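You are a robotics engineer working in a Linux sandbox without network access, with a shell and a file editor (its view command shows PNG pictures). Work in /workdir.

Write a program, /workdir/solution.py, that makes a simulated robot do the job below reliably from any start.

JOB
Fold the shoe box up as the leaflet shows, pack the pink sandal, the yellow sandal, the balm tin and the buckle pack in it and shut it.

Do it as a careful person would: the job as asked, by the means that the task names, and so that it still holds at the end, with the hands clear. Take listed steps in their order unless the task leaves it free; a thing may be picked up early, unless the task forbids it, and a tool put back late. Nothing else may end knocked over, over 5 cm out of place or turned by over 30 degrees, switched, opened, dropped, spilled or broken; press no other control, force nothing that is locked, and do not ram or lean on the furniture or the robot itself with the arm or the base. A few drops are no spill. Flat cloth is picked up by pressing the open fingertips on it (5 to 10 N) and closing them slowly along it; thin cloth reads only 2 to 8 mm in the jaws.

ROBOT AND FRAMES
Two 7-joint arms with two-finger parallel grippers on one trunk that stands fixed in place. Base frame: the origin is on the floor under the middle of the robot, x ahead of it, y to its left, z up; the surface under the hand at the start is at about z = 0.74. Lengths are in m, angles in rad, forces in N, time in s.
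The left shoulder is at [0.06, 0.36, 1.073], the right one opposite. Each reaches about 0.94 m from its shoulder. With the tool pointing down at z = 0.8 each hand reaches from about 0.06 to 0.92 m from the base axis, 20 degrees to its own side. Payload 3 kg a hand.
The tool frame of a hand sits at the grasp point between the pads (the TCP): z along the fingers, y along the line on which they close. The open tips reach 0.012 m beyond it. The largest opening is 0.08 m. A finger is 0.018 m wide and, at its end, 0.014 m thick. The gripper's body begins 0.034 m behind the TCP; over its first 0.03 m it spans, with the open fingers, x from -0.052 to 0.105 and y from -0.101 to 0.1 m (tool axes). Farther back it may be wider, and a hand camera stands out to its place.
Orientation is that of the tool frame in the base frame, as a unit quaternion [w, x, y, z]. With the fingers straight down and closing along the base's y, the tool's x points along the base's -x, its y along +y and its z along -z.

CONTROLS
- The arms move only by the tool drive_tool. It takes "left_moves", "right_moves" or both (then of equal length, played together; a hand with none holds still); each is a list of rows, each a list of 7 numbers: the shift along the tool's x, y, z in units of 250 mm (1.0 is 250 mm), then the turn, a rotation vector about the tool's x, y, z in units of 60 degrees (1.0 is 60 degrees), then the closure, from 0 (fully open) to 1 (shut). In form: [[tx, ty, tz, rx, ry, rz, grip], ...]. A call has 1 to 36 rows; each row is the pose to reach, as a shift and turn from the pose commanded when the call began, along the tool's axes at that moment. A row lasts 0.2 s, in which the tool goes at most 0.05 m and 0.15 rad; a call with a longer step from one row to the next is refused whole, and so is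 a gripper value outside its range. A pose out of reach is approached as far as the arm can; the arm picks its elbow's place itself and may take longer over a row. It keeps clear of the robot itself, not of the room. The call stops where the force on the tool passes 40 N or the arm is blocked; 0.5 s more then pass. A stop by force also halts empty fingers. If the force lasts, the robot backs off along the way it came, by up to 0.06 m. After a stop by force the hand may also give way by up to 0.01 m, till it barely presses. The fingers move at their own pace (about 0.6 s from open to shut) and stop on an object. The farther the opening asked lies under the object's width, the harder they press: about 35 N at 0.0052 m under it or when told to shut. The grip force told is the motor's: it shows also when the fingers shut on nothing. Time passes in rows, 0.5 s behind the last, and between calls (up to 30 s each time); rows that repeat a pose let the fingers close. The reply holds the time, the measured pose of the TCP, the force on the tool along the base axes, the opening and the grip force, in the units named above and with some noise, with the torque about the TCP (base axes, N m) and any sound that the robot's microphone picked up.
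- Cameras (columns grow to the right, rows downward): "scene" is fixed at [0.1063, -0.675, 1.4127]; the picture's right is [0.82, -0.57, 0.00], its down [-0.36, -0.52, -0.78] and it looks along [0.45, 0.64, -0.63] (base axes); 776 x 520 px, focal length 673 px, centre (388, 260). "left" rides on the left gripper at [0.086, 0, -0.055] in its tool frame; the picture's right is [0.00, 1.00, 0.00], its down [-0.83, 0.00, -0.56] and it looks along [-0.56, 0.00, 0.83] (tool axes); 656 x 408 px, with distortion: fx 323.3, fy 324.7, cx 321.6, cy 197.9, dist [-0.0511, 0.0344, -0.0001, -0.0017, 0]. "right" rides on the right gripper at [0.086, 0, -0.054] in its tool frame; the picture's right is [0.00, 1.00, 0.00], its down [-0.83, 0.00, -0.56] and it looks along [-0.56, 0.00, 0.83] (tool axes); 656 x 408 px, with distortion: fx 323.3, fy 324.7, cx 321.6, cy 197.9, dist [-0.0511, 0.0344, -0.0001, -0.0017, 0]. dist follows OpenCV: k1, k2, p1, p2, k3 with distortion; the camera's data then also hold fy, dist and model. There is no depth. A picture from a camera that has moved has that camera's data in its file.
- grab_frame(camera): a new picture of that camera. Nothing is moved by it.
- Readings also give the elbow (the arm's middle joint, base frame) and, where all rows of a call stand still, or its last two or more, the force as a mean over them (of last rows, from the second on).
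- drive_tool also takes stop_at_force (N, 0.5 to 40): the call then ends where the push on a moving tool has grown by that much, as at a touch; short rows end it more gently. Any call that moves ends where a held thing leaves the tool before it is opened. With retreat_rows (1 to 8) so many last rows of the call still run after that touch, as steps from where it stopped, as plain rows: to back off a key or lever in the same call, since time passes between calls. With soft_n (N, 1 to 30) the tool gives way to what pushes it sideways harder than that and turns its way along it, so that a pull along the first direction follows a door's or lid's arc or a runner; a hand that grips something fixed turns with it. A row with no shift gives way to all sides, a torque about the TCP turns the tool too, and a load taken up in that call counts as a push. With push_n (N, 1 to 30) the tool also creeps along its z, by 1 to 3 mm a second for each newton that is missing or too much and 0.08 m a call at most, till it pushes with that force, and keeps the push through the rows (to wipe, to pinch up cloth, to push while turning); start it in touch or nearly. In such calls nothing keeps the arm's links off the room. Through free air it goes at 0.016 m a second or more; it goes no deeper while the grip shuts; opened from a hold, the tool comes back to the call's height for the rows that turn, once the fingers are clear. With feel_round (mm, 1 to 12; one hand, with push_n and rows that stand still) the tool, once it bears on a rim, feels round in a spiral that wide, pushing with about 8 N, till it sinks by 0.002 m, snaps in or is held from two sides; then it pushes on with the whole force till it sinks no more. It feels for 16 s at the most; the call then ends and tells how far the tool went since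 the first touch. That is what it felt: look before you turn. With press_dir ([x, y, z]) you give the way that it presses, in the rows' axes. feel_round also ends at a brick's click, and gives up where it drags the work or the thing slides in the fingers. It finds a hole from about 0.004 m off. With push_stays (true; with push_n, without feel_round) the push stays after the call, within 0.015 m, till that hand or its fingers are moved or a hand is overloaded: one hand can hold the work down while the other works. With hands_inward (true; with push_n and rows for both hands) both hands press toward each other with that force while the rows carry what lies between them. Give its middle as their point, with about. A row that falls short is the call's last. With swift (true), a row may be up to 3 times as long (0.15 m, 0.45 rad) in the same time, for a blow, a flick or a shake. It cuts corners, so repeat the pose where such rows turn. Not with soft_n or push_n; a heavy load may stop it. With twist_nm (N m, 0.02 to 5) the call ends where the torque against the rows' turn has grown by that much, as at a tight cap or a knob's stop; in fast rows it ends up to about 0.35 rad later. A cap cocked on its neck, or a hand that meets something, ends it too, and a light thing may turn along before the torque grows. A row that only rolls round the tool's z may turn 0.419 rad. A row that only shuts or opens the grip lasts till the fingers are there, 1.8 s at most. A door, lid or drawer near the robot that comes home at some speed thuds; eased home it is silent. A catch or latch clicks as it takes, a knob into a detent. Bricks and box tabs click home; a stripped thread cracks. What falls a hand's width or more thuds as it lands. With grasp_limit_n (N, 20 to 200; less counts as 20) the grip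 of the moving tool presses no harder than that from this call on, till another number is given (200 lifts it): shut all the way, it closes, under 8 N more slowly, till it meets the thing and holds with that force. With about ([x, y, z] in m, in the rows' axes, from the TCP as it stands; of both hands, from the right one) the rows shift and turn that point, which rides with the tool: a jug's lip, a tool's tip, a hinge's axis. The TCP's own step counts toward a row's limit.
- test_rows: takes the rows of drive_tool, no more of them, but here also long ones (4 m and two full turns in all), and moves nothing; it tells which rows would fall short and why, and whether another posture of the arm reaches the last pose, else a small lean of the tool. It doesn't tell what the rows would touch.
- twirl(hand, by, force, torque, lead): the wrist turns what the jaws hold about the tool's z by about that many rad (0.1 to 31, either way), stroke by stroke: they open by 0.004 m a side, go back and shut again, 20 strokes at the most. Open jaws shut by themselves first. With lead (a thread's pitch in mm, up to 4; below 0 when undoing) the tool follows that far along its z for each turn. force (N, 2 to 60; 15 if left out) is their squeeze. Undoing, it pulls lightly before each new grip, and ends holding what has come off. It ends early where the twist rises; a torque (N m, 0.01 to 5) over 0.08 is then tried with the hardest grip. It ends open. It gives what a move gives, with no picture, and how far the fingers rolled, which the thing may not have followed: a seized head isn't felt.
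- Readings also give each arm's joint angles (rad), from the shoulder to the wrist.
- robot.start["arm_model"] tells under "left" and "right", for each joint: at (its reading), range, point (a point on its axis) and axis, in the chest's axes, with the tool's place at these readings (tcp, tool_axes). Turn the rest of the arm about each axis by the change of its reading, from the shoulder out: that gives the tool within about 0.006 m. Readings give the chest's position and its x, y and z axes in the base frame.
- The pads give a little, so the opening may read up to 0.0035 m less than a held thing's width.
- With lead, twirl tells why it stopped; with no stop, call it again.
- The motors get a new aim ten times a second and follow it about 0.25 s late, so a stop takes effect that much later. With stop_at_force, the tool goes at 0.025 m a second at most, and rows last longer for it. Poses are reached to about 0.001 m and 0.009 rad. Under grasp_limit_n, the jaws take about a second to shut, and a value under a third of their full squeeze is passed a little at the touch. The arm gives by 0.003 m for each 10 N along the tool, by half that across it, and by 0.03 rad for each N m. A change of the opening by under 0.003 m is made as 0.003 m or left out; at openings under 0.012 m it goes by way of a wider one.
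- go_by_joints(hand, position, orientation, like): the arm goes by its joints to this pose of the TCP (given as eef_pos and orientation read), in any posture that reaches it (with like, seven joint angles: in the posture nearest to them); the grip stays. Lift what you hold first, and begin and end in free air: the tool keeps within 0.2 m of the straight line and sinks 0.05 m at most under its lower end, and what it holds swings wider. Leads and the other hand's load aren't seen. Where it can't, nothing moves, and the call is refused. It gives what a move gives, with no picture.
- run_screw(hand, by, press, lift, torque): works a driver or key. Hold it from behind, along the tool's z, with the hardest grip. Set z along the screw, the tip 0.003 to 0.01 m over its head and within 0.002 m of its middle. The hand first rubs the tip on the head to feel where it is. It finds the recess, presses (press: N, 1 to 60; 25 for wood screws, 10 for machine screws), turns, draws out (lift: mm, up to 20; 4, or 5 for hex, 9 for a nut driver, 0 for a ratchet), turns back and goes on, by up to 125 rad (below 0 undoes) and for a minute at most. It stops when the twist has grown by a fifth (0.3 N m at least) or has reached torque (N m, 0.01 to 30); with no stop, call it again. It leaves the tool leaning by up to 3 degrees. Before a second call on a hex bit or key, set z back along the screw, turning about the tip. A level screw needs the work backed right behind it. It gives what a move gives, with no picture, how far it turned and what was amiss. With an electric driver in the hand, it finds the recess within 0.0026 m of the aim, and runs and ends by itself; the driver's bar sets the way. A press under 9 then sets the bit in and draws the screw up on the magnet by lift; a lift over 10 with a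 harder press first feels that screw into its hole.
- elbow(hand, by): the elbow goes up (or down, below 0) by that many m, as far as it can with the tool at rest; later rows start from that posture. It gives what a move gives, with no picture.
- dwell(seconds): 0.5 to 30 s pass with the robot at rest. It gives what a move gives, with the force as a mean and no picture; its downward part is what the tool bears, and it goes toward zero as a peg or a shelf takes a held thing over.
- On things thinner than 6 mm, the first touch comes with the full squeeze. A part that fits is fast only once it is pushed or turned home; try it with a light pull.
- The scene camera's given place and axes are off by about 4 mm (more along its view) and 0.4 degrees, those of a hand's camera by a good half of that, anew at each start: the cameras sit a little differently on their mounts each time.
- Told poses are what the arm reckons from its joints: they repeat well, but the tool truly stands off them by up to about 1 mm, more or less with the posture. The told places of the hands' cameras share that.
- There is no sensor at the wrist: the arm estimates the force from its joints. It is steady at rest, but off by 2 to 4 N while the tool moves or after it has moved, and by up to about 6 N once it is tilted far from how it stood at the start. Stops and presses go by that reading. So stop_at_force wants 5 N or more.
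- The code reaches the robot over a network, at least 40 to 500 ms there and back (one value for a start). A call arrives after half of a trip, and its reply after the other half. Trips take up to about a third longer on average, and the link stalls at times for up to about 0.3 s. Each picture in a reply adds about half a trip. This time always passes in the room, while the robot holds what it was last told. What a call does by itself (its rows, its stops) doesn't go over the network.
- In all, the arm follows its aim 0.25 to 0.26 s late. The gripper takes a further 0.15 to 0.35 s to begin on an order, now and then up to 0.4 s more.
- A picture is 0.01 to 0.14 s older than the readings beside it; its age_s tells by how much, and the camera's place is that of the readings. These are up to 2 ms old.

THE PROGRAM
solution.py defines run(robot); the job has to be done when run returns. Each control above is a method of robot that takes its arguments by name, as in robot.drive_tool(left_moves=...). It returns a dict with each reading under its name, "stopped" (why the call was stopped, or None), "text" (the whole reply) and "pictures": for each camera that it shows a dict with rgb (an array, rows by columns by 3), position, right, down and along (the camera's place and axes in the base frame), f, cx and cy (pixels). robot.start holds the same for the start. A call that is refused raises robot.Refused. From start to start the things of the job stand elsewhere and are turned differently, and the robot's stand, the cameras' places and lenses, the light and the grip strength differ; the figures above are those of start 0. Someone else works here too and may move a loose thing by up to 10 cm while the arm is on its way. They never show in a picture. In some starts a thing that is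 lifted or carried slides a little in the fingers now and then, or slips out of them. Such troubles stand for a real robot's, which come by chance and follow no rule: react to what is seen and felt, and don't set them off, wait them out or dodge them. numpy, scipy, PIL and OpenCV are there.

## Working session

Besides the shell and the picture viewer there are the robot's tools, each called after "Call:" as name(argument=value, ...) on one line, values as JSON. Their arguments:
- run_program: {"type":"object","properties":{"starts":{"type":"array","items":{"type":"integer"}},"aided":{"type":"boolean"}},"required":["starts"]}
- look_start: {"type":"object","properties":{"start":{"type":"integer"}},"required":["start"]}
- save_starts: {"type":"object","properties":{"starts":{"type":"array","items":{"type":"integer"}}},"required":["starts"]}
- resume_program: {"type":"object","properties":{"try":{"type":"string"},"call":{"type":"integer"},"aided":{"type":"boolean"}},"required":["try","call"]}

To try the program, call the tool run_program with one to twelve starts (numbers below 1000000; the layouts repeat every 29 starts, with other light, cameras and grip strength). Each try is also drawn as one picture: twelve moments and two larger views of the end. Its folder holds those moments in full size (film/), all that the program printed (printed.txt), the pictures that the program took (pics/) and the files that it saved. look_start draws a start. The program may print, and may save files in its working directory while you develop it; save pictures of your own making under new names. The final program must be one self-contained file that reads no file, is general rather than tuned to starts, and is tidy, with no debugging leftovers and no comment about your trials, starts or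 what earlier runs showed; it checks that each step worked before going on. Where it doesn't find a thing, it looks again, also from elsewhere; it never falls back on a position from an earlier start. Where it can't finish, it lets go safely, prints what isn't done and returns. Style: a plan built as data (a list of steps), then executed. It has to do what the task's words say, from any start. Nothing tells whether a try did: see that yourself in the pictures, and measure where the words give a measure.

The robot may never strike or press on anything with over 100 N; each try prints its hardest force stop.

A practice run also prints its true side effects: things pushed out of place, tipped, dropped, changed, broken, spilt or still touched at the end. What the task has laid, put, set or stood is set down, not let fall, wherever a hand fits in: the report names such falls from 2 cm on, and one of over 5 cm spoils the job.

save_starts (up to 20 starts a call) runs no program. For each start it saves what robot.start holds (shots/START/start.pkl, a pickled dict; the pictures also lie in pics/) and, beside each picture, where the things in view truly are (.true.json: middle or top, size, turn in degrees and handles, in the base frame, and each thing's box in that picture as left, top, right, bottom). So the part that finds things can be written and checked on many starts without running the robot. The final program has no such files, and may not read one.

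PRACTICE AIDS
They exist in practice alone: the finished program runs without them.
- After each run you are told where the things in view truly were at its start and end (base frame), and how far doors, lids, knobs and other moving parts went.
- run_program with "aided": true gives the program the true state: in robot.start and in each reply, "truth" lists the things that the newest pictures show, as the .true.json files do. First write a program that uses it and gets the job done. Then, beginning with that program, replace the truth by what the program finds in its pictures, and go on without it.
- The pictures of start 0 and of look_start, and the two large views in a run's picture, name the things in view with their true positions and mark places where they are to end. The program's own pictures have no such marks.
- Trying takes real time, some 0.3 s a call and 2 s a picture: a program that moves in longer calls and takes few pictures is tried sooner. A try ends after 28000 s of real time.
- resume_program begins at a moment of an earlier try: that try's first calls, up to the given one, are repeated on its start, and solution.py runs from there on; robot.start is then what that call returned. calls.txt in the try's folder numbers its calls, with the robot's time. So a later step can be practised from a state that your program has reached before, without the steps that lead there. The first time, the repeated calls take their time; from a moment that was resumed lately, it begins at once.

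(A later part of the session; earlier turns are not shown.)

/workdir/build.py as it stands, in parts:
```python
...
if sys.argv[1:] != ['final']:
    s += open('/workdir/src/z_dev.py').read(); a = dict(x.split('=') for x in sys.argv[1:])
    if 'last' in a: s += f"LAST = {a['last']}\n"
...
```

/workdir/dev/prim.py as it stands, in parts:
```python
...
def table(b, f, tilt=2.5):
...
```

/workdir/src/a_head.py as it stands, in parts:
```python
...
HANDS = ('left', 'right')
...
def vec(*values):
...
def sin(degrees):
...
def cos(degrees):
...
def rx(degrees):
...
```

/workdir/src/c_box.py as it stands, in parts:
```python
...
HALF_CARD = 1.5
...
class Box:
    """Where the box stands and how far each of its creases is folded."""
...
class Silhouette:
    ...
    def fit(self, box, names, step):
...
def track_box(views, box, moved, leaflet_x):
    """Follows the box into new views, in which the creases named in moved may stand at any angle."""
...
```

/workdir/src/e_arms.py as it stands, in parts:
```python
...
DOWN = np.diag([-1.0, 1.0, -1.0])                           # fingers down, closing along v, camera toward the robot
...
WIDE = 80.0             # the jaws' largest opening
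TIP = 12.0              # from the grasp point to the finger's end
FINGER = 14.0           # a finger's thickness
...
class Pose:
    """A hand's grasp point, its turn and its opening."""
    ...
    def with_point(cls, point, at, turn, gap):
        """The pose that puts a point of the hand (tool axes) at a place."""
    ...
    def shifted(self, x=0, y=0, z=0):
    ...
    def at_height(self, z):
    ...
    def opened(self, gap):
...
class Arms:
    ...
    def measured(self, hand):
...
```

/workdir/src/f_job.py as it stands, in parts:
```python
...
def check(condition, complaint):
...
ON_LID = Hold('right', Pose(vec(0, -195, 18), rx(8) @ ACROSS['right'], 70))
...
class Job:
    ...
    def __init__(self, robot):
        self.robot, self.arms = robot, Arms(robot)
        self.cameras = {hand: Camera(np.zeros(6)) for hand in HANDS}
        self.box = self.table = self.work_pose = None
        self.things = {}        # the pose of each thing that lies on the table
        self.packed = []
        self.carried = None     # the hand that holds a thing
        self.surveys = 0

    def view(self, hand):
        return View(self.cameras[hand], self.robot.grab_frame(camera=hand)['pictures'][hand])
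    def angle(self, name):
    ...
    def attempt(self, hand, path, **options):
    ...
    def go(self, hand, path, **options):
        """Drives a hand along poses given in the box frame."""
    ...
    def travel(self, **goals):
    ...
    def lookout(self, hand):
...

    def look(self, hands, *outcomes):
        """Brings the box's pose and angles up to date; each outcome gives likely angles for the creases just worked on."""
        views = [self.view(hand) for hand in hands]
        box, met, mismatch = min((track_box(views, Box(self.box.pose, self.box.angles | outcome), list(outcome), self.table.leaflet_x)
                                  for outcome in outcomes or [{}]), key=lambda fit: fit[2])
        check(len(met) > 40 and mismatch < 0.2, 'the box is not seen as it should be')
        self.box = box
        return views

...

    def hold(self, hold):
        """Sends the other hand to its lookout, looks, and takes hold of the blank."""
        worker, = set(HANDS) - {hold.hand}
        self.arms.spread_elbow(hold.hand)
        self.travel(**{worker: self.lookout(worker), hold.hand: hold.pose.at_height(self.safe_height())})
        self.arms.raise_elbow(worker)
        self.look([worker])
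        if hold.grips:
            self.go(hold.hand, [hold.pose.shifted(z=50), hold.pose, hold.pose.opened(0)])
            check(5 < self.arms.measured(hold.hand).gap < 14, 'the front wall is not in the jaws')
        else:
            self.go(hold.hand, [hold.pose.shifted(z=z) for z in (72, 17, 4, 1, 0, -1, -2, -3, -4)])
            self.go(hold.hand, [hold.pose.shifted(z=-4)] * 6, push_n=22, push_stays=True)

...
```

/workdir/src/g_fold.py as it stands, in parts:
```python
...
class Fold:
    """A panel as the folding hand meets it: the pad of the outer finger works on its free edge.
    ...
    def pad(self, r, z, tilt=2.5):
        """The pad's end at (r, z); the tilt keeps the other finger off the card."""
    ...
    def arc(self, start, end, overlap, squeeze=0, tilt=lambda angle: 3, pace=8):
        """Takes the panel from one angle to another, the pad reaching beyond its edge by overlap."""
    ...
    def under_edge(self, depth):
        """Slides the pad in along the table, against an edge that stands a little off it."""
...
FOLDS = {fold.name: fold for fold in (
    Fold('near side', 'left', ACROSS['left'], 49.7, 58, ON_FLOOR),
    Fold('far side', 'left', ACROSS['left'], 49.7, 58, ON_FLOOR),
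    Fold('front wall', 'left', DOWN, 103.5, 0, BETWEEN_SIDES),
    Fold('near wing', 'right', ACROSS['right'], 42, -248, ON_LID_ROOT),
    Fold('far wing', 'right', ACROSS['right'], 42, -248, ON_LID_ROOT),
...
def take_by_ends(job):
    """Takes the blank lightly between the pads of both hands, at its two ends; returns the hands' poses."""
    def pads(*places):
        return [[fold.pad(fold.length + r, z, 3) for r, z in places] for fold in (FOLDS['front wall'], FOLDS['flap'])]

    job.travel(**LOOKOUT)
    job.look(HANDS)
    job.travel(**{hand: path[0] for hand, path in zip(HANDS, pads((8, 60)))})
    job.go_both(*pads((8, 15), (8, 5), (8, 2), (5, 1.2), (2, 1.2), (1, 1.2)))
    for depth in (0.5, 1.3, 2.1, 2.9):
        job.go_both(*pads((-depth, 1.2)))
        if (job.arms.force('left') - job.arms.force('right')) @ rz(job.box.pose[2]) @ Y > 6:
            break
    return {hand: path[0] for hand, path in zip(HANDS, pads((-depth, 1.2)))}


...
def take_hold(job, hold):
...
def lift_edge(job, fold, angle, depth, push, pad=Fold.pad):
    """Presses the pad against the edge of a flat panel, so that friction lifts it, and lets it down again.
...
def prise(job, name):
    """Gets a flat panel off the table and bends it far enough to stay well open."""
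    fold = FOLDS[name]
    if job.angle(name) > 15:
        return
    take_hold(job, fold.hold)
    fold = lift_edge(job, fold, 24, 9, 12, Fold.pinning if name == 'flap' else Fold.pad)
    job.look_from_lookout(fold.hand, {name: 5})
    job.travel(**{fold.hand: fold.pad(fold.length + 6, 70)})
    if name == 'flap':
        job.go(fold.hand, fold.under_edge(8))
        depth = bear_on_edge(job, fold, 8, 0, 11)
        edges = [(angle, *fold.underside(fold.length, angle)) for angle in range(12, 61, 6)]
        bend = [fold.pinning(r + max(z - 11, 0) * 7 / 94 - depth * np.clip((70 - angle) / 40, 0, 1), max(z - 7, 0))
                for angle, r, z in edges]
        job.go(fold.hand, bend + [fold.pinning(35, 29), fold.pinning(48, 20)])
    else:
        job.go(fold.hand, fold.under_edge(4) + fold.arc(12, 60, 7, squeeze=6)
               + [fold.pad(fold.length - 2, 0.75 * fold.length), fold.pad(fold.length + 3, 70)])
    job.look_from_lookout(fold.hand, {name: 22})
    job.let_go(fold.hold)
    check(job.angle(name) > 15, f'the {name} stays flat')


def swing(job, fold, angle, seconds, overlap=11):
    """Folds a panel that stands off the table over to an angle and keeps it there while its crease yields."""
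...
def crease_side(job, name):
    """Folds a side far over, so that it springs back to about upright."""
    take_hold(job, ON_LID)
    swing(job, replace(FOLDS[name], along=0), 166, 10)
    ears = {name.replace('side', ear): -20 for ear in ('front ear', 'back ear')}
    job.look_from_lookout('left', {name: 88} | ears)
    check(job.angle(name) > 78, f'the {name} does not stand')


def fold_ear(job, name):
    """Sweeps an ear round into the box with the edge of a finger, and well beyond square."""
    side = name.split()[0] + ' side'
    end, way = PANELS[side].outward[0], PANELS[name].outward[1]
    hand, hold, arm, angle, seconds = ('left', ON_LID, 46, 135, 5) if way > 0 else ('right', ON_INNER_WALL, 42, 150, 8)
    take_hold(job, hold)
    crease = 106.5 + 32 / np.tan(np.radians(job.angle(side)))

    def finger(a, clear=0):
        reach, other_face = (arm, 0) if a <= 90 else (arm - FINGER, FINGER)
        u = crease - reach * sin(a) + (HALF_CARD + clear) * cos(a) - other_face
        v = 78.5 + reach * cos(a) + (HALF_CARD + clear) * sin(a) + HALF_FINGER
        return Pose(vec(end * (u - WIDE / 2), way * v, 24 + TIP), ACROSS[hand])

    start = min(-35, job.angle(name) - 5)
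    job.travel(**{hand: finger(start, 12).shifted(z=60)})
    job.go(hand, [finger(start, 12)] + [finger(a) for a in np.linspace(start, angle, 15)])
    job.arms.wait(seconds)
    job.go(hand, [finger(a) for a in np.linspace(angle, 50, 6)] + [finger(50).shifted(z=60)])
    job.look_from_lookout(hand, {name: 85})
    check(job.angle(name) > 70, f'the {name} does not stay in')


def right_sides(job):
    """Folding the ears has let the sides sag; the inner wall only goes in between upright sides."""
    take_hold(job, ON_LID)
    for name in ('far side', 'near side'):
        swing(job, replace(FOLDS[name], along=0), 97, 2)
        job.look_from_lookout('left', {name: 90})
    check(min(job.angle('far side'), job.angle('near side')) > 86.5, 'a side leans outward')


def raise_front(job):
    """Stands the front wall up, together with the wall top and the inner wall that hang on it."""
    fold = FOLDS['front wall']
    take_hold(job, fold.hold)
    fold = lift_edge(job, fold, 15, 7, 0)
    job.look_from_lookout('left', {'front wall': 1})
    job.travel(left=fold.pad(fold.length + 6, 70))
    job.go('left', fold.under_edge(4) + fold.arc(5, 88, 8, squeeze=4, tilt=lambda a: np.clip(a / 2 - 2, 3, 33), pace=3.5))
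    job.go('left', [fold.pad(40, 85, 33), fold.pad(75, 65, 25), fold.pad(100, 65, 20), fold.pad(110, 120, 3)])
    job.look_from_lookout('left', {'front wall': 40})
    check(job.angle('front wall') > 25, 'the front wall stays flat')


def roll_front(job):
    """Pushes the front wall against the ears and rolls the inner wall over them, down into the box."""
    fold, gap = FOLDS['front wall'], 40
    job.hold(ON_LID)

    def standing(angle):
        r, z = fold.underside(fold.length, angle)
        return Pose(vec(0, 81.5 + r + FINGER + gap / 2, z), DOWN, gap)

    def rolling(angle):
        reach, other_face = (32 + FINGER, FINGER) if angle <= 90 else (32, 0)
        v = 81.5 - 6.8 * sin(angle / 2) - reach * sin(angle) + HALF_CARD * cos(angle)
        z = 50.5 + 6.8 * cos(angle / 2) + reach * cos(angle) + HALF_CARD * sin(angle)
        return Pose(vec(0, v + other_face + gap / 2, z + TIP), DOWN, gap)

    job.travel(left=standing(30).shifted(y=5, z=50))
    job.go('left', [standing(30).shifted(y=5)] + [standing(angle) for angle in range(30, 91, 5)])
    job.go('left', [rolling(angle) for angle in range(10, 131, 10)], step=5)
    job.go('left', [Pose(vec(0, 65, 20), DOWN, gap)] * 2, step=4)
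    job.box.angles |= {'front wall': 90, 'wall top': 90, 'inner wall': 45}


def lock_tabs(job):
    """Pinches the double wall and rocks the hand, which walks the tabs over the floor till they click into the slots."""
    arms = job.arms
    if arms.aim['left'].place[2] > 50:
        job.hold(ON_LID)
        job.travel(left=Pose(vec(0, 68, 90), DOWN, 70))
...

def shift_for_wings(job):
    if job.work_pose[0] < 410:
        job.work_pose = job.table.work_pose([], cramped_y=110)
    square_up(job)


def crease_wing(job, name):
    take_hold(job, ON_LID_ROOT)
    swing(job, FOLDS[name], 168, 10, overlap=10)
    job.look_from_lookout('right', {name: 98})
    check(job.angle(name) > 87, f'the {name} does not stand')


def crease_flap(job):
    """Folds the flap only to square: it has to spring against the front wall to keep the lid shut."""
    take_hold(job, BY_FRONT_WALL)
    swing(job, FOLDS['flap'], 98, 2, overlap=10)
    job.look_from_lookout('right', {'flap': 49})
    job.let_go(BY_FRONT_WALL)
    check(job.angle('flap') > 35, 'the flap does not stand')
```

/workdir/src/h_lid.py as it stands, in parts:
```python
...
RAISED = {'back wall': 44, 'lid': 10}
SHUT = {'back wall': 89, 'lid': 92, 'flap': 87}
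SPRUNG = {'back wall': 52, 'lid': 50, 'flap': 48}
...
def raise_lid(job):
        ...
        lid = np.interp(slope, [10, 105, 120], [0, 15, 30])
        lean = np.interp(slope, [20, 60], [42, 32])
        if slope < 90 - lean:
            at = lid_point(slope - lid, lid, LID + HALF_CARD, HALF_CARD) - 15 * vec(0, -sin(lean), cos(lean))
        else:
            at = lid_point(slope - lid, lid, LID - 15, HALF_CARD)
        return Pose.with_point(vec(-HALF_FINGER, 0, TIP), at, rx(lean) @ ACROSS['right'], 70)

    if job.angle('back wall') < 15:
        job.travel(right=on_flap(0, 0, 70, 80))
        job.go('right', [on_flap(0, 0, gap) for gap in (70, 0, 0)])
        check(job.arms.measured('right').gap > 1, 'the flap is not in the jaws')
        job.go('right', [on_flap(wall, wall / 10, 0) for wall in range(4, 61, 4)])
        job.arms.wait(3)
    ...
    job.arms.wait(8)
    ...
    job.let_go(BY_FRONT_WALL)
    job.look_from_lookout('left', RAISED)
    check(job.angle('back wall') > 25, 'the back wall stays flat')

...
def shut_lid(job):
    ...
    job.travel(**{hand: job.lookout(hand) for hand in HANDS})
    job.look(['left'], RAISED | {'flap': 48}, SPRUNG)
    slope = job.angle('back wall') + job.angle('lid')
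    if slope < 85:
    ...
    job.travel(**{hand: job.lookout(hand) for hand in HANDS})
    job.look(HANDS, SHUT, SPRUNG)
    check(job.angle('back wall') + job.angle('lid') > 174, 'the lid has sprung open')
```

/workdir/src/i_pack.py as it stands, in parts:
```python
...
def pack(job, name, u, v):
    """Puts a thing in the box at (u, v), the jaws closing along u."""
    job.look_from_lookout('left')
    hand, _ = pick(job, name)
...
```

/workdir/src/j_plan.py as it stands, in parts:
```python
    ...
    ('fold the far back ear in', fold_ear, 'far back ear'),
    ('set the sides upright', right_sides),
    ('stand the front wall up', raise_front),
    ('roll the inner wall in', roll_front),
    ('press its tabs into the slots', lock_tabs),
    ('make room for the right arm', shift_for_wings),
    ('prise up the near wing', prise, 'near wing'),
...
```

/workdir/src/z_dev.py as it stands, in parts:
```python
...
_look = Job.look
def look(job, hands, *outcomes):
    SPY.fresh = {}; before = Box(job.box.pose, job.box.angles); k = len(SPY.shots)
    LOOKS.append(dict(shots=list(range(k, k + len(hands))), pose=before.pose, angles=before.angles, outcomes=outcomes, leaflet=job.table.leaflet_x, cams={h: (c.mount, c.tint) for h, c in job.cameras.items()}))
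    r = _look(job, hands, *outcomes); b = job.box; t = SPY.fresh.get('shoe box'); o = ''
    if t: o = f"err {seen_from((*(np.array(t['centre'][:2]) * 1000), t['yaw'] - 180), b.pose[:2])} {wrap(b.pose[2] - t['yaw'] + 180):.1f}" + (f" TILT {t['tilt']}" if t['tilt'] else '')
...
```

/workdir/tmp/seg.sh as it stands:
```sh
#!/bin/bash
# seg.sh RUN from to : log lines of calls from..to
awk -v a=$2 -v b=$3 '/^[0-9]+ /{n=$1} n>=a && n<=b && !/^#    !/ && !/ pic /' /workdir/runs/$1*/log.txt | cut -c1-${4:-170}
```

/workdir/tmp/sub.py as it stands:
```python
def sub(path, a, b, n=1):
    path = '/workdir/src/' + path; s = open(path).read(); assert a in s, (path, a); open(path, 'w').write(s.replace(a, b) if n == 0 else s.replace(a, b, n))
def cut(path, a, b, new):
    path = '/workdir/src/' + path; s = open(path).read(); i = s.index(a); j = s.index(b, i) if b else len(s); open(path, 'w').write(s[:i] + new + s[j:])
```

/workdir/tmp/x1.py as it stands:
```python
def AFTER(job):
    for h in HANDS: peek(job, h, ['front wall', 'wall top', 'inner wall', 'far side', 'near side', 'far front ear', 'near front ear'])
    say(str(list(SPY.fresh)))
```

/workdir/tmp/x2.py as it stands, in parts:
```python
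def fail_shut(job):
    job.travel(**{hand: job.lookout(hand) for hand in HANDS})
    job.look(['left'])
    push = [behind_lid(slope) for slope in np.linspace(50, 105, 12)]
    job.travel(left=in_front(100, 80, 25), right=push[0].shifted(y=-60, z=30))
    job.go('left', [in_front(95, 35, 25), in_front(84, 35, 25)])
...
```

Call:
resume_program(try="074_start10", call=245, aided=true)

```text
start 10: the program ran to its end; ended at 499 s after 2 calls; force stops 0; side effects: bx box inner is still touched; bx box lid is still touched; picture: runs/075_start10/film.png
truly, at the start (base frame, m): shoe box middle [0.586, 0.103, 0.741], turned 156.0 degrees; pink sandal middle [0.843, 0.347, 0.76], turned -110.0 degrees; shoe box inside top [0.585, 0.102, 0.743], turned 156.0 degrees; yellow sandal middle [0.531, -0.304, 0.76], turned -78.0 degrees; balm tin middle [0.609, 0.344, 0.75], turned 147.0 degrees; buckle pack middle [0.729, -0.2, 0.751], turned -45.0 degrees; shoe box right front ear middle [0.51, 0.255, 0.741], turned to -0.0 degrees (shut 90.0, open 0.0); shoe box right side middle [0.466, 0.157, 0.741], turned to 0.0 degrees (shut 90.0, open 0.0); shoe box front wall middle [0.629, 0.2, 0.741], turned to -0.0 degrees (shut 90.0, open 0.0); shoe box wall top middle [0.641, 0.226, 0.741], turned to -0.0 degrees (shut 90.0, open 0.0); shoe box inner wall middle [0.652, 0.251, 0.741], turned to -0.0 degrees (shut 90.0, open 0.0); shoe box right back ear middle [0.423, 0.06, 0.741], turned to 0.0 degrees (shut 90.0, open 0.0); shoe box left lid wing middle [0.611, -0.138, 0.741], turned to 0.0 degrees (shut 90.0, open 0.0); shoe box left back ear middle [0.663, -0.047, 0.741], turned to 0.0 degrees (shut 90.0, open 0.0); shoe box back wall middle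 [0.543, 0.006, 0.741], turned to -0.0 degrees (shut 90.0, open 0.0); shoe box left front ear middle [0.749, 0.148, 0.741], turned to -0.0 degrees (shut 90.0, open 0.0)
truly, at the end (base frame, m): shoe box middle [0.596, 0.089, 0.741], turned 177.0 degrees; shoe box inside top [0.596, 0.087, 0.743], turned 177.0 degrees; yellow sandal middle [0.512, -0.388, 0.76], turned -78.0 degrees; balm tin middle [0.607, 0.413, 0.75], turned 147.0 degrees; shoe box wall top middle [0.6, 0.167, 0.793], turned to 40.4 degrees (shut 90.0, open 0.0); shoe box lid middle [0.585, -0.118, 0.741], turned to 0.0 degrees (shut 90.0, open 0.0); shoe box inner wall middle [0.599, 0.141, 0.79], turned to 61.7 degrees (shut 90.0, open 0.0); shoe box front wall middle [0.6, 0.17, 0.766], turned to 91.6 degrees (shut 90.0, open 0.0); shoe box right front ear middle [0.519, 0.164, 0.769], turned to 104.8 degrees (shut 90.0, open 0.0); shoe box back wall middle [0.59, -0.017, 0.741], turned to -0.0 degrees (shut 90.0, open 0.0); shoe box right lid wing middle [0.464, -0.115, 0.742], turned to 0.1 degrees (shut 90.0, open 0.0); shoe box left lid wing middle [0.705, -0.128, 0.741], turned to 0.0 degrees (shut 90.0, open 0.0); shoe box right side middle [0.487, 0.095, 0.766], turned to 84.4 degrees (shut 90.0, open 0.0); shoe box left side middle [0.705, 0.083, 0.766], turned to 83.7 degrees (shut 90.0, open 0.0); shoe box right back ear middle [0.51, 0.014, 0.769], turned to 88.3 degrees (shut 90.0, open 0.0); shoe box left back ear middle [0.673, 0.004, 0.769], turned to 84.5 degrees (shut 90.0, open 0.0)
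truly, parts that move: shoe box right front ear turns from 90 (shut) to 0 (open) degrees: -0 at the start, -64.2 to 138.4 on the way, 104.8 at the end; shoe box right side turns from 90 (shut) to 0 (open) degrees: 0 at the start, 0 to 158.1 on the way, 84.4 at the end; shoe box front wall turns from 90 (shut) to 0 (open) degrees: -0 at the start, -0.1 to 91.6 on the way, 91.6 at the end; shoe box wall top turns from 90 (shut) to 0 (open) degrees: -0 at the start, -0.1 to 40.7 on the way, 40.4 at the end; shoe box inner wall turns from 90 (shut) to 0 (open) degrees: -0 at the start, -0 to 61.7 on the way, 61.7 at the end; shoe box right back ear turns from 90 (shut) to 0 (open) degrees: 0 at the start, -64.6 to 149.9 on the way, 88.3 at the end; shoe box left lid wing turns from 90 (shut) to 0 (open) degrees: 0 at the start, 0 to 0 on the way, 0 at the end; shoe box left back ear turns from 90 (shut) to 0 (open) degrees: 0 at the start, -30.7 to 146.4 on the way, 84.5 at the end
['shoe box', 'pink sandal', 'shoe box inside', 'yellow sandal', 'balm tin', 'buckle pack', 'shoe box wall top', 'shoe box lid', 'shoe box inner wall', 'shoe box front wall', 'shoe box right front ear', 'shoe box left front ear', 'shoe box back wall', 'shoe box lid flap', 'shoe box right lid wing', 'shoe box left lid wing'] in step 0, 0 troubles, 1s real
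```

```bash
cd /workdir/tmp && python - <<'E'
from sub import *
# expectations kept in the job
sub('f_job.py', "        self.surveys = 0\n", "        self.surveys = 0\n        self.outcomes = [{}]    # what the creases worked on since the last look may have come to\n")
cut('f_job.py', "    def look(self, hands, *outcomes):", "    def hold(self, hold):", '''    def expect(self, *outcomes):
        """Each outcome gives likely angles of the creases about to be worked on; the next look decides among them."""
        self.outcomes = outcomes

    def look(self, hands):
        """Brings the box's pose and angles up to date."""
        views = [self.view(hand) for hand in hands]
        box, met, mismatch = min((track_box(views, Box(self.box.pose, self.box.angles | outcome), list(outcome), self.table.leaflet_x)
                                  for outcome in self.outcomes), key=lambda fit: fit[2])
        check(len(met) > 40 and mismatch < 0.2, 'the box is not seen as it should be')
        self.box, self.outcomes = box, [{}]
        return views

    def look_from_lookout(self, hand):
        self.travel(**{hand: self.lookout(hand)})
        return self.look([hand])

''')
sub('z_dev.py', "def look(job, hands, *outcomes):\n", "def look(job, hands):\n    outcomes = job.outcomes\n")
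sub('z_dev.py', "_look(job, hands, *outcomes)", "_look(job, hands)")
g = 'g_fold.py'
sub(g, """    fold = lift_edge(job, fold, 24, 9, 12, Fold.pinning if name == 'flap' else Fold.pad)
    job.look_from_lookout(fold.hand, {name: 5})
""", """    job.expect({name: 5})
    fold = lift_edge(job, fold, 24, 9, 12, Fold.pinning if name == 'flap' else Fold.pad)
    job.look_from_lookout(fold.hand)
    job.expect({name: 22})
""")
sub(g, "job.look_from_lookout(fold.hand, {name: 22})", "job.look_from_lookout(fold.hand)")
sub(g, """    swing(job, replace(FOLDS[name], along=0), 166, 10)
    ears = {name.replace('side', ear): -20 for ear in ('front ear', 'back ear')}
    job.look_from_lookout('left', {name: 88} | ears)
""", """    job.expect({name: 88} | {name.replace('side', ear): -20 for ear in ('front ear', 'back ear')})
    swing(job, replace(FOLDS[name], along=0), 166, 10)
    job.look_from_lookout('left')
""")
sub(g, "    start = min(-35, job.angle(name) - 5)\n", "    start = min(-35, job.angle(name) - 5)\n    job.expect({name: 85})\n")
sub(g, "job.look_from_lookout(hand, {name: 85})", "job.look_from_lookout(hand)")
cut(g, "def right_sides(job):", "def shift_for_wings", '''def raise_front(job):
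    """Stands the front wall up, together with the wall top and the inner wall that hang on it."""
    fold = FOLDS['front wall']
    take_hold(job, fold.hold)
    if job.angle('front wall') > 25:
        return
    job.expect({'front wall': 1})
    fold = lift_edge(job, fold, 15, 7, 0)
    job.look_from_lookout('left')
    job.expect({'front wall': 40})
    job.travel(left=fold.pad(fold.length + 6, 70))
    job.go('left', fold.under_edge(4) + fold.arc(5, 88, 8, squeeze=4, tilt=lambda a: np.clip(a / 2 - 2, 3, 33), pace=3.5))
    job.go('left', [fold.pad(40, 85, 33), fold.pad(75, 65, 25), fold.pad(100, 65, 20), fold.pad(110, 120, 3)])
    job.look_from_lookout('left')
    check(job.angle('front wall') > 25, 'the front wall stays flat')


ROLL_GAP = 40.0
UNROLLED = {'front wall': 40, 'wall top': 0, 'inner wall': 0}
CURLED = {'front wall': 51, 'wall top': 37, 'inner wall': 58}
LOCKED = {'front wall': 89, 'wall top': 85, 'inner wall': 95}


def curl(job):
    return job.angle('wall top') + job.angle('inner wall')


def right_sides(job):
    """Sides that have sagged lift the ears into the inner wall's way."""
    for name in ('far side', 'near side'):
        job.expect({name: 90})
        swing(job, replace(FOLDS[name], along=0), 97, 2)
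        job.look_from_lookout('left')
    check(min(job.angle('far side'), job.angle('near side')) > 85, 'a side leans outward')


def behind_inner_wall(wall, bend):
    """The inner finger on the outside of the inner wall, which is bent so far from a front wall at this angle."""
    slope = wall + bend
    if slope <= 90:
        reach, to_pad, overlap = 47.7, FINGER, 12
    elif slope <= 180:
        reach, to_pad, overlap = np.interp(slope, [90, 180], [38, 32 + FINGER]), FINGER, 0
    else:
        reach, to_pad, overlap = 32, 0, 0
    v = 81.5 + 49 * cos(wall) + 6.8 * cos(wall + bend / 2) + reach * cos(slope) + HALF_CARD * sin(slope)
    z = HALF_CARD + 49 * sin(wall) + 6.8 * sin(wall + bend / 2) + reach * sin(slope) - HALF_CARD * cos(slope)
    return Pose(vec(0, v + to_pad + ROLL_GAP / 2, z - overlap + TIP), DOWN, ROLL_GAP)


def roll_in(job):
    """Pushes the front wall against the ears and rolls the inner wall over them; tells whether it went down."""
    bend = max(curl(job), 0) * (curl(job) > 15)
    rise = [behind_inner_wall(wall, bend) for wall in np.linspace(job.angle('front wall') - 10, 90, 12)]
    job.travel(left=rise[0].shifted(y=5, z=50))
    job.go('left', [rise[0].shifted(y=5)] + rise)
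    job.go('left', [behind_inner_wall(90, angle) for angle in (*np.arange(bend + 10, 95, 10), 95)], step=5)
    job.attempt('left', [behind_inner_wall(90, angle) for angle in (105, 115, 130)], step=5, stop_at_force=18)
    if job.arms.measured('left').place[2] > 54:
        return False
    return not job.attempt('left', [Pose(vec(0, 65, 20), DOWN, ROLL_GAP)] * 2, step=4)


def lock_tabs(job):
    """Pinches the double wall and rocks the hand, which walks the tabs over the floor till they click into the slots."""
    arms = job.arms
    for v, gap in ((67.5, 35), (70, 30), (72.5, 25), (76, 0)):
        job.attempt('left', [Pose(vec(0, v, 20), DOWN, gap)] * 2, step=4)
    for leans in [(4, 8, 12, 16, 8, 0)] + [(8, 18, 8, 0)] * 5:
        for lean in leans:
            outer_pad = vec(0, arms.measured('left').gap / 2, TIP)
            job.attempt('left', [Pose.with_point(outer_pad, vec(0, 83, 8), rx(-lean) @ DOWN, 0)] * 2, step=4)
        if 'click' in arms.heard:
            return


def close_front(job):
    """Rolls the inner wall in and locks it."""
    take_hold(job, ON_LID)
    if curl(job) < 150:
        right_sides(job)
        job.expect(LOCKED, CURLED, UNROLLED)
        job.arms.heard = ''
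        if roll_in(job):
            lock_tabs(job)
        last = job.arms.aim['left']
        job.arms.attempt({'left': [last.opened(WIDE)] * 4 + [last.opened(WIDE).at_height(110)]})
        job.look_from_lookout('left')
    check('click' in job.arms.heard and job.angle('front wall') > 83, 'the tabs have not clicked home')


''')
sub(g, """    swing(job, FOLDS[name], 168, 10, overlap=10)
    job.look_from_lookout('right', {name: 98})""", """    job.expect({name: 98})
    swing(job, FOLDS[name], 168, 10, overlap=10)
    job.look_from_lookout('right')""")
sub(g, """    swing(job, FOLDS['flap'], 98, 2, overlap=10)
    job.look_from_lookout('right', {'flap': 49})""", """    job.expect({'flap': 49})
    swing(job, FOLDS['flap'], 98, 2, overlap=10)
    job.look_from_lookout('right')""")
h = 'h_lid.py'
sub(h, "    if job.angle('back wall') < 15:\n", "    job.expect(RAISED, {'back wall': 0, 'lid': 0})\n    if job.angle('back wall') < 15:\n")
sub(h, "job.look_from_lookout('left', RAISED)", "job.look_from_lookout('left')")
sub(h, "    job.look(['left'], RAISED | {'flap': 48}, SPRUNG)\n", "    job.look(['left'])\n    job.expect(SHUT, SPRUNG, RAISED | {'flap': 48})\n")
sub(h, "job.look(HANDS, SHUT, SPRUNG)", "job.look(HANDS)")
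j = 'j_plan.py'
sub(j, """    ('set the sides upright', right_sides),
    ('stand the front wall up', raise_front),
    ('roll the inner wall in', roll_front),
    ('press its tabs into the slots', lock_tabs),
""", """    ('stand the front wall up', raise_front),
    ('roll the inner wall in till its tabs click', close_front),
""")
E
cd /workdir; grep -n "look(.*,\|look_from_lookout(.*," src/*.py; ./build.py from=074_start10:13,074_start13:13,074_start27:13,074_start0:13,074_start21:13 step=12 last=12
```

```text
src/f_job.py:95:    def look(self, hands):
src/f_job.py:104:    def look_from_lookout(self, hand):
src/z_dev.py:33:def look(job, hands):
src/z_dev.py:37:    r = _look(job, hands); b = job.box; t = SPY.fresh.get('shoe box'); o = ''
resume 074_start10 call 237
resume 074_start13 call 205
resume 074_start27 call 194
resume 074_start0 call 273
resume 074_start21 call 269
```

```bash
cd /workdir/tmp && python - <<'E'
from sub import *
sub('g_fold.py', '''locks it."""
    take_hold(job, ON_LID)''', '''locks it."""
    job.hold(ON_LID)''')
E
cd /workdir; sed -i '$d' tmp/x1.py; ./build.py from=074_start10:13,074_start13:13,074_start27:13,074_start0:13,074_start21:13 step=12 last=12 extra=tmp/x1.py
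```

```text
resume 074_start10 call 237
resume 074_start13 call 205
resume 074_start27 call 194
resume 074_start0 call 273
resume 074_start21 call 269
```

Call:
resume_program(try="074_start10", call=237, aided=true)

```text
start 10: the program ran to its end; ended at 546 s after 39 calls; force stops 0; side effects: bx box lid is still touched; picture: runs/076_start10/film.png
truly, at the start (base frame, m): shoe box middle [0.586, 0.103, 0.741], turned 156.0 degrees; pink sandal middle [0.843, 0.347, 0.76], turned -110.0 degrees; shoe box inside top [0.585, 0.102, 0.743], turned 156.0 degrees; yellow sandal middle [0.531, -0.304, 0.76], turned -78.0 degrees; balm tin middle [0.609, 0.344, 0.75], turned 147.0 degrees; buckle pack middle [0.729, -0.2, 0.751], turned -45.0 degrees; shoe box right front ear middle [0.51, 0.255, 0.741], turned to -0.0 degrees (shut 90.0, open 0.0); shoe box right side middle [0.466, 0.157, 0.741], turned to 0.0 degrees (shut 90.0, open 0.0); shoe box front wall middle [0.629, 0.2, 0.741], turned to -0.0 degrees (shut 90.0, open 0.0); shoe box wall top middle [0.641, 0.226, 0.741], turned to -0.0 degrees (shut 90.0, open 0.0); shoe box inner wall middle [0.652, 0.251, 0.741], turned to -0.0 degrees (shut 90.0, open 0.0); shoe box right back ear middle [0.423, 0.06, 0.741], turned to 0.0 degrees (shut 90.0, open 0.0); shoe box left lid wing middle [0.611, -0.138, 0.741], turned to 0.0 degrees (shut 90.0, open 0.0); shoe box left back ear middle [0.663, -0.047, 0.741], turned to 0.0 degrees (shut 90.0, open 0.0); shoe box back wall middle [0.543, 0.006, 0.741], turned to -0.0 degrees (shut 90.0, open 0.0); shoe box left front ear middle [0.749, 0.148, 0.741], turned to -0.0 degrees (shut 90.0, open 0.0)
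truly, at the end (base frame, m): shoe box middle [0.596, 0.091, 0.742], turned 177.0 degrees; pink sandal middle [0.843, 0.347, 0.76], turned -110.0 degrees; shoe box inside top [0.596, 0.089, 0.743], turned 177.0 degrees; yellow sandal middle [0.512, -0.388, 0.76], turned -78.0 degrees; balm tin middle [0.607, 0.413, 0.75], turned 147.0 degrees; shoe box lid middle [0.586, -0.116, 0.741], turned to 0.0 degrees (shut 90.0, open 0.0); shoe box back wall middle [0.591, -0.015, 0.741], turned to -0.0 degrees (shut 90.0, open 0.0); shoe box right lid wing middle [0.465, -0.113, 0.742], turned to 0.1 degrees (shut 90.0, open 0.0); shoe box left lid wing middle [0.706, -0.125, 0.742], turned to 0.1 degrees (shut 90.0, open 0.0); shoe box wall top middle [0.6, 0.169, 0.791], turned to 80.4 degrees (shut 90.0, open 0.0); shoe box right back ear middle [0.514, 0.016, 0.765], turned to 88.3 degrees (shut 90.0, open 0.0); shoe box left back ear middle [0.671, 0.006, 0.766], turned to 84.5 degrees (shut 90.0, open 0.0); shoe box front wall middle [0.6, 0.173, 0.766], turned to 89.5 degrees (shut 90.0, open 0.0); shoe box inner wall middle [0.6, 0.166, 0.768], turned to 98.6 degrees (shut 90.0, open 0.0); shoe box right side middle [0.49, 0.096, 0.766], turned to 91.5 degrees (shut 90.0, open 0.0); shoe box left side middle [0.702, 0.086, 0.766], turned to 90.0 degrees (shut 90.0, open 0.0)
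truly, parts that move: shoe box right front ear turns from 90 (shut) to 0 (open) degrees: -0 at the start, -64.2 to 138.4 on the way, 89.6 at the end; shoe box right side turns from 90 (shut) to 0 (open) degrees: 0 at the start, 0 to 158.1 on the way, 91.5 at the end; shoe box front wall turns from 90 (shut) to 0 (open) degrees: -0 at the start, -0.1 to 90.5 on the way, 89.5 at the end; shoe box wall top turns from 90 (shut) to 0 (open) degrees: -0 at the start, -0.1 to 98 on the way, 80.4 at the end; shoe box inner wall turns from 90 (shut) to 0 (open) degrees: -0 at the start, -0 to 110 on the way, 98.6 at the end; shoe box right back ear turns from 90 (shut) to 0 (open) degrees: 0 at the start, -64.6 to 149.9 on the way, 88.3 at the end; shoe box left lid wing turns from 90 (shut) to 0 (open) degrees: 0 at the start, 0 to 0.1 on the way, 0.1 at the end; shoe box left back ear turns from 90 (shut) to 0 (open) degrees: 0 at the start, -30.7 to 146.4 on the way, 84.5 at the end
   276 peek5  at [  -0.8 -193.    15.9] F[-4.3 -1.5 21. ] g69.8 box [0.6 2.3] tilt 0 fw=89.5 wt=80.4 iw=98.6 fs=None ns=None ffe=None nfe=None in step 12, 0 troubles, 92s real
```

```bash
cd /workdir; tmp/seg.sh 076 237 300 170 | grep -v -E "swing|hold:|right_sides"
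```

```text
#    240 look0 d[-1.4 -0. ] -0.0 err [-1.  -0.9] -0.1
#    249 look1 d[-1.2  0.8] 0.4 err [-0.1 -1. ] 0.3 fs=88
#    256 look2 d[1.9 0.2] -0.3 err [-0.2 -0.8] 0.0 ns=92 nfe=88
257 513s roll_in:1164 | l [-0.9 212.7 98.7] F[0.8 -0.6 1.3] g39.6 | r [-0.8 -194. 15.9] F[-4.1 -2.7 21.7] g69.8
258 516s roll_in:1165 | l [-0.4 117.5 105.2] F[0.4 2.8 0.2] g39.2 | r [-0.8 -194. 15.9] F[-3.8 -2.1 21.1] g69.8
259 520s roll_in:1166 | l [0.1 65.3 68.8] F[-0.7 3.5 7.7] g38.9 | r [-0.8 -194. 15.9] F[-3.9 -2.3 21.1] g69.8
260 522s roll_in:1167 | l [0.3 68.4 48.6] F[2.3 -2. 5.1] g40.0 | r [-0.7 -194. 15.9] F[-4. -2.3 21.2] g69.8
261 524s roll_in:1170 | l [0.6 63.8 22.4] F[0.6 -0.2 5.2] g40.3 | r [-0.7 -193.9 15.9] F[-3.8 -2.2 21.2] g69.8
262 526s lock_tabs:1177 | l [-0.2 67.9 19.8] F[0.2 0.5 0.3] g33.8 | r [-0.8 -193.9 15.9] F[-4.5 -2.6 22. ] g69.8
263 527s lock_tabs:1177 | l [-0.5 69. 21. ] F[1. -2. 1.1] g30.6 | r [-0.8 -193.9 15.9] F[-4.1 -2.2 21.3] g69.8
264 529s lock_tabs:1177 | l [-0.5 71.9 20.2] F[1.3 -3.1 -0.1] g25.9 | r [-0.7 -193.9 15.9] F[-3.9 -2.1 21.2] g69.8
265 530s lock_tabs:1177 | l [-0.8 75.9 21. ] F[-1.4 -1.5 3.9] g17.6 | r [-0.8 -193.5 15.9] F[-4.4 -1.8 22.3] g69.8
266 532s lock_tabs:1181 | l [-0.6 78.5 20.4] F[-1.5 4.9 1.6] g13.0 | r [-0.8 -193.5 15.9] F[-4.1 -1.7 20.9] g69.8
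267 533s lock_tabs:1181 | l [-0.7 79.6 20.7] F[0.9 2. -0.4] g11.5 | r [-0.8 -193.6 15.9] F[-4.3 -2. 21.1] g69.8
268 534s lock_tabs:1181 | l [-0.6 80.6 20.8] F[0.3 0.9 0.2] g11.9 | r [-0.7 -193.6 16. ] F[-3.7 -1.4 20.7] g69.8
269 535s lock_tabs:1181 | l [-0.7 80.8 21.1] F[4.1 -2. -1.9] g13.0 | r [-0.7 -193.6 15.9] F[-4.3 -2.1 21.1] g69.8
270 536s lock_tabs:1181 | l [-0.6 80.5 20.5] F[0.8 3.4 -0.5] g10.8 | r [-0.7 -193.5 15.9] F[-4.2 -1. 20.7] g69.8
   ! heard: click, click
271 538s lock_tabs:1181 | l [-0.3 80. 20.2] F[-1.8 3.8 2.5] g9.4 | r [-0.7 -193.5 15.9] F[-4.1 -1.7 20.8] g69.8
272 541s close_front:1196 | l [-0.6 78.1 110.1] F[0.9 0.4 0.1] g79.9 | r [-0.7 -193.5 15.9] F[-4.6 -2. 22.8] g69.8
273 544s close_front:1197 | l [-0.6 160.6 150.2] F[-0.5 -1.1 -0.6] g79.9 | r [-0.7 -193.5 15.9] F[-4.3 -1.5 21. ] g69.8
#    274 look3 d[-0.5 -0.5] 0.2 err [-0.6 -2.3] 0.2 fw=88(90) wt=72(80) iw=95(99)
# END
#    275 peek4  at [  0.4 161.1 150.2] F[-0.5 -1.1 -0.6] g79.9 box [0.6 2.3] tilt 0 fw=89.5 wt=80.4 iw=98.6 fs=None ns=None ffe=None nfe=None
#    276 peek5  at [  -0.8 -193.    15.9] F[-4.3 -1.5 21. ] g69.8 box [0.6 2.3] tilt 0 fw=89.5 wt=80.4 iw=98.6 fs=None ns=None ffe=None nfe=None
```

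```bash
cd /workdir; python tmp/strokes.py 074 | cut -c1-190
```

```text
  0 near side  @ 58 touch z14.2 Fz  8.8 | n1 in 10.0 z13.6 F 15.7 Fz  9.0 hold 1.2  3.2N | up F  1.4 hold 2.8  5.8N | [4.5 2.2] -1.2 err [0.5 0.2] -0.1 ns=0(0)
  0 near side  @ 93 touch z14.4 Fz  6.6 | n1 in 10.1 z13.9 F 15.9 Fz  6.0 hold 1.5  5.4N | up F  9.9 hold 2.9  8.2N | [4.1 1.8] -1.2 err [ 0.2 -0.1] -0.2 ns=10(9)
  0 far side   @126 touch z13.8 Fz  3.8 | n1 in  9.9 z13.7 F 14.0 Fz  0.8 hold 1.4  2.7N | up F -0.6 hold 2.2  3.9N | [-2.7 1.9] 1.0 err [-0.2 0.2] 0.1 fs=5(5)
  0 front wall @262 touch z14.2 Fz  7.5 | n1 in  5.0 z14.2 F 17.5 Fz  7.8 hold 0.0  0.8N | up F 14.0 hold 1.3  4.4N | [0.6 0.8] 0.2 err [-0.2 -0.5] -0.1 fw=2(1)
 10 near side  @ 69 touch z14.3 Fz  8.2 | n1 in  9.7 z13.7 F 14.8 Fz  8.6 hold 1.4  4.7N | up F -0.2 hold 2.8  6.5N | [5.8 1.3] -1.5 err [-0.7 -0.4] 0.3 ns=0(0)
 10 near side  @ 89 touch z14.0 Fz  6.7 | n1 in 11.1 z13.7 F 12.7 Fz  8.1 hold 1.9  5.0N | up F  6.4 hold 2.9  7.1N | [5.3 1.7] -1.1 err [ 0.2 -0.8] 0.4 ns=8(8)
 10 far side   @108 touch z13.9 Fz  3.8 | n1 in 10.6 z14.2 F 12.2 Fz -1.9 hold 1.9  4.5N | up F 11.6 hold 2.4  6.9N | [-2.6 2.4] 1.4 err [ 0.2 -0.6] 0.2 fs=5(6)
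 10 front wall @226 touch z14.2 Fz  3.4 | n1 in  5.6 z13.9 F 14.8 Fz  1.9 hold 0.8  3.2N | up F 13.6 hold 1.5  4.7N | [2.3 0.5] -0.1 err [-0.6 -0.5] -0.1 fw=1(1)
 13 near side  @ 57 touch z14.2 Fz  6.2 | n1 in  9.6 z13.8 F 14.1 Fz 10.5 hold 1.4  3.9N | up F 10.3 hold 3.5  9.2N | [5.7 1.5] -1.0 err [ 0.6 -0.8] 0.0 ns=5(4)
 13 far side   @ 76 touch z14.1 Fz  6.7 | n1 in 10.6 z14.3 F 13.6 Fz  1.7 hold 1.7  2.7N | up F 12.2 hold 2.4  3.9N | [-1.5 2.1] 1.0 err [ 0.4 -0.8] -0.3 fs=8(7)
 13 front wall @194 touch z13.8 Fz  6.3 | n1 in  5.2 z13.8 F 16.6 Fz  4.5 hold 0.7  2.0N | up F 11.8 hold 1.6  3.9N | [ 2.8 -0.1] 0.1 err [ 0.9 -0.7] -0.6 fw=2(1)
 15 near side  @ 34 touch z14.1 Fz 11.2 | n1 in 10.2 z14.1 F 13.9 Fz 10.4 hold 1.0  2.5N | up F -0.1 hold 2.1  4.5N | [5.3 1.1] -1.4 err [-0.5 -0.6] -0.4 ns=1(0)
 15 near side  @ 54 touch z14.1 Fz 13.2 | n1 in  9.8 z13.9 F 15.9 Fz 10.8 hold 0.8  1.7N | up F  1.0 hold 3.3  4.6N | [4.6 0.8] -1.1 err [ 0.1 -0.9] -0.3 ns=1(0)
 15 near side  @116 touch z14.2 Fz 14.2 | n1 in  9.8 z14.0 F 15.9 Fz  9.5 hold 1.5  4.0N | up F  0.8 hold 3.5  7.7N | [5.9 0.2] -1.4 err [-0.1 -1.5] -0.3 ns=2(0)
  2 near side  @ 59 touch z14.5 Fz  7.1 | n1 in 10.7 z14.0 F 14.0 Fz 11.2 hold 1.4  4.5N | up F -0.2 hold 3.1  6.6N | [5.6 2. ] -1.0 err [ 0.6 -1.5] 0.1 ns=4(3)
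  2 far side   @ 78 touch z14.2 Fz  6.8 | n1 in 10.6 z14.0 F 12.7 Fz  0.7 hold 1.3  4.6N | up F 11.5 hold 1.8  5.7N | [-2.2 2.3] 1.0 err [ 0.3 -1.4] -0.4 fs=7(7)
  2 front wall @196 touch z14.0 Fz  8.3 | n1 in  5.9 z14.0 F 16.9 Fz  6.7 hold 0.1  0.2N | up F 16.1 hold 1.6  3.3N | [ 1.3 -0.1] 0.1 err [ 0. -1.5] -0.4 fw=2(1)
  2 near wing  @241 touch z14.3 Fz  8.7 | n1 in 10.2 z14.3 F 12.7 Fz  8.3 hold 0.9  4.0N | up F -0.4 hold 3.1  4.2N | [ 2.2 -1.6] 0.8 err [ 0.3 -1.1] 0.4 nw=0(0)
  2 near wing  @261 touch z14.4 Fz  7.5 | n1 in 10.7 z14.3 F 11.4 Fz  6.5 hold 1.4  1.5N | up F -0.7 hold 3.3  5.1N | [ 1.7 -1.5] 0.8 err [-0.6 -1.8] 0.2 nw=3(2)
  2 far wing   @292 touch z14.7 Fz  7.2 | n1 in  9.9 z15.2 F 16.0 Fz -0.1 hold 1.7  4.8N | up F 14.5 hold 2.5  6.4N | [ 1.2 -2.9] -1.0 err [ 0.1 -1.7] -0.4 fw=7(7)
  2 flap       @322 touch z14.8 Fz  6.7 | n1 in  9.3 z14.5 F 12.0 Fz  2.2 hold 3.4  9.3N | up F 14.7 hold 6.2 15.2N | [ 0.1 -2.2] 0.1 err [-0.6 -1.7] 0.3 fla=3(3)
  2 flap       @343 touch z14.7 Fz  7.5 | n1 in 10.3 z14.7 F 11.6 Fz  4.9 hold 4.1  7.2N | up F 11.8 hold 5.4  9.8N | [-0.4 -1.8] -0.0 err [-0.1 -1.7] 0.3 fla=11(12)
 21 near side  @ 78 touch z13.9 Fz  8.6 | n1 in 10.6 z13.7 F 15.5 Fz 16.7 hold 1.4  3.3N | up F 11.3 hold 3.3  5.4N | [3.9 0.4] -1.1 err [-0.6 0.1] 0.0 ns=3(4)
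 21 far side   @119 touch z14.1 Fz  3.9 | n1 in 10.3 z14.0 F 12.8 Fz  1.2 hold 1.5  3.0N | up F 13.2 hold 3.0  4.1N | [-3.  1.7] 1.0 err [-0.1 0.2] -0.4 fs=6(6)
 21 front wall @258 touch z13.8 Fz  9.8 | n1 in  6.4 z14.0 F 15.1 Fz  8.3 hold -0.1  0.4N | up F 13.7 hold 1.2  4.0N | [ 0.8 -0.6] 0.2 err [-0.2 -0.6] 0.4 fw=1(1)
 27 near side  @ 46 touch z14.1 Fz  5.4 | n1 in 10.2 z13.9 F 15.6 Fz  8.8 hold 0.8  3.6N | up F  9.5 hold 3.0  9.4N | [4.5 1.9] -0.9 err [-0.7 -0.2] 0.1 ns=4(4)
 27 far side   @ 65 touch z14.0 Fz  3.6 | n1 in  9.1 z14.7 F 14.8 Fz -0.1 hold 1.5  6.3N | up F 12.7 hold 2.0  6.7N | [-0.2 3. ] 1.2 err [ 0.5 -0.7] -0.1 fs=6(7)
 27 front wall @183 touch z14.1 Fz  3.7 | n1 in  4.7 z14.0 F 15.6 Fz  3.6 hold 0.3  0.5N | up F 13.7 hold 1.2  2.1N | [3. 1.2] -0.0 err [-0.1 -1. ] 0.6 fw=2(1)
  5 near side  @ 67 touch z14.3 Fz  7.5 | n1 in 10.0 z14.0 F 13.0 Fz  6.9 hold 1.4  3.4N | up F  0.4 hold 2.9  7.0N | [4.6 2. ] -1.1 err [-0.2 -1.3] -0.3 ns=0(0)
  5 near side  @ 87 touch z14.3 Fz  8.6 | n1 in 10.5 z14.0 F 12.2 Fz  6.7 hold 1.8  4.3N | up F  0.8 hold 2.8  7.4N | [4.5 1.6] -1.0 err [ 0.3 -1.4] 0.2 ns=0(0)
  5 near side  @107 touch z14.0 Fz  7.9 | n1 in 11.1 z14.1 F 11.4 Fz  6.4 hold 1.9  3.9N | up F  0.1 hold 2.7  5.4N | [4.5 1.4] -1.0 err [-0.3 -0.8] 0.1 ns=1(0)
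  5 near side  @141 touch z13.9 Fz  8.7 | n1 in 10.6 z14.2 F 12.6 Fz  9.3 hold 0.6  1.6N | up F  4.8 hold 1.4  3.9N | [2.5 2.5] -0.5 err [-0.2 -0.9] 0.3 ns=13(13)
  5 far side   @160 touch z14.0 Fz  7.1 | n1 in 10.6 z14.1 F 13.5 Fz  0.3 hold 1.6  3.6N | up F  0.2 hold 2.2  3.3N | [-3.2 2.3] 1.4 err [ 0.1 -1.1] -0.5 fs=4(4)
  5 front wall @333 touch z14.2 Fz  7.4 | n1 in  6.1 z14.0 F 18.8 Fz  5.6 hold 1.1  2.7N | up F 15.0 hold 2.6  5.4N | [1.8 0. ] 0.2 err [ 0.1 -1.1] -0.0 fw=2(1)
  5 near wing  @378 touch z13.9 Fz  9.0 | n1 in 11.4 z14.1 F 12.1 Fz  7.5 hold 1.3  3.7N | up F  0.7 hold 3.2  6.7N | [ 1.7 -0.4] 1.1 err [-0.5 -0.9] 0.3 nw=2(0)
  5 near wing  @398 touch z14.0 Fz  8.1 | n1 in 11.3 z14.0 F 14.5 Fz 11.2 hold 1.1  2.2N | up F  8.9 hold 3.3  6.0N | [ 1.7 -1.1] 0.7 err [-1. -0.9] 0.2 nw=8(6)
```

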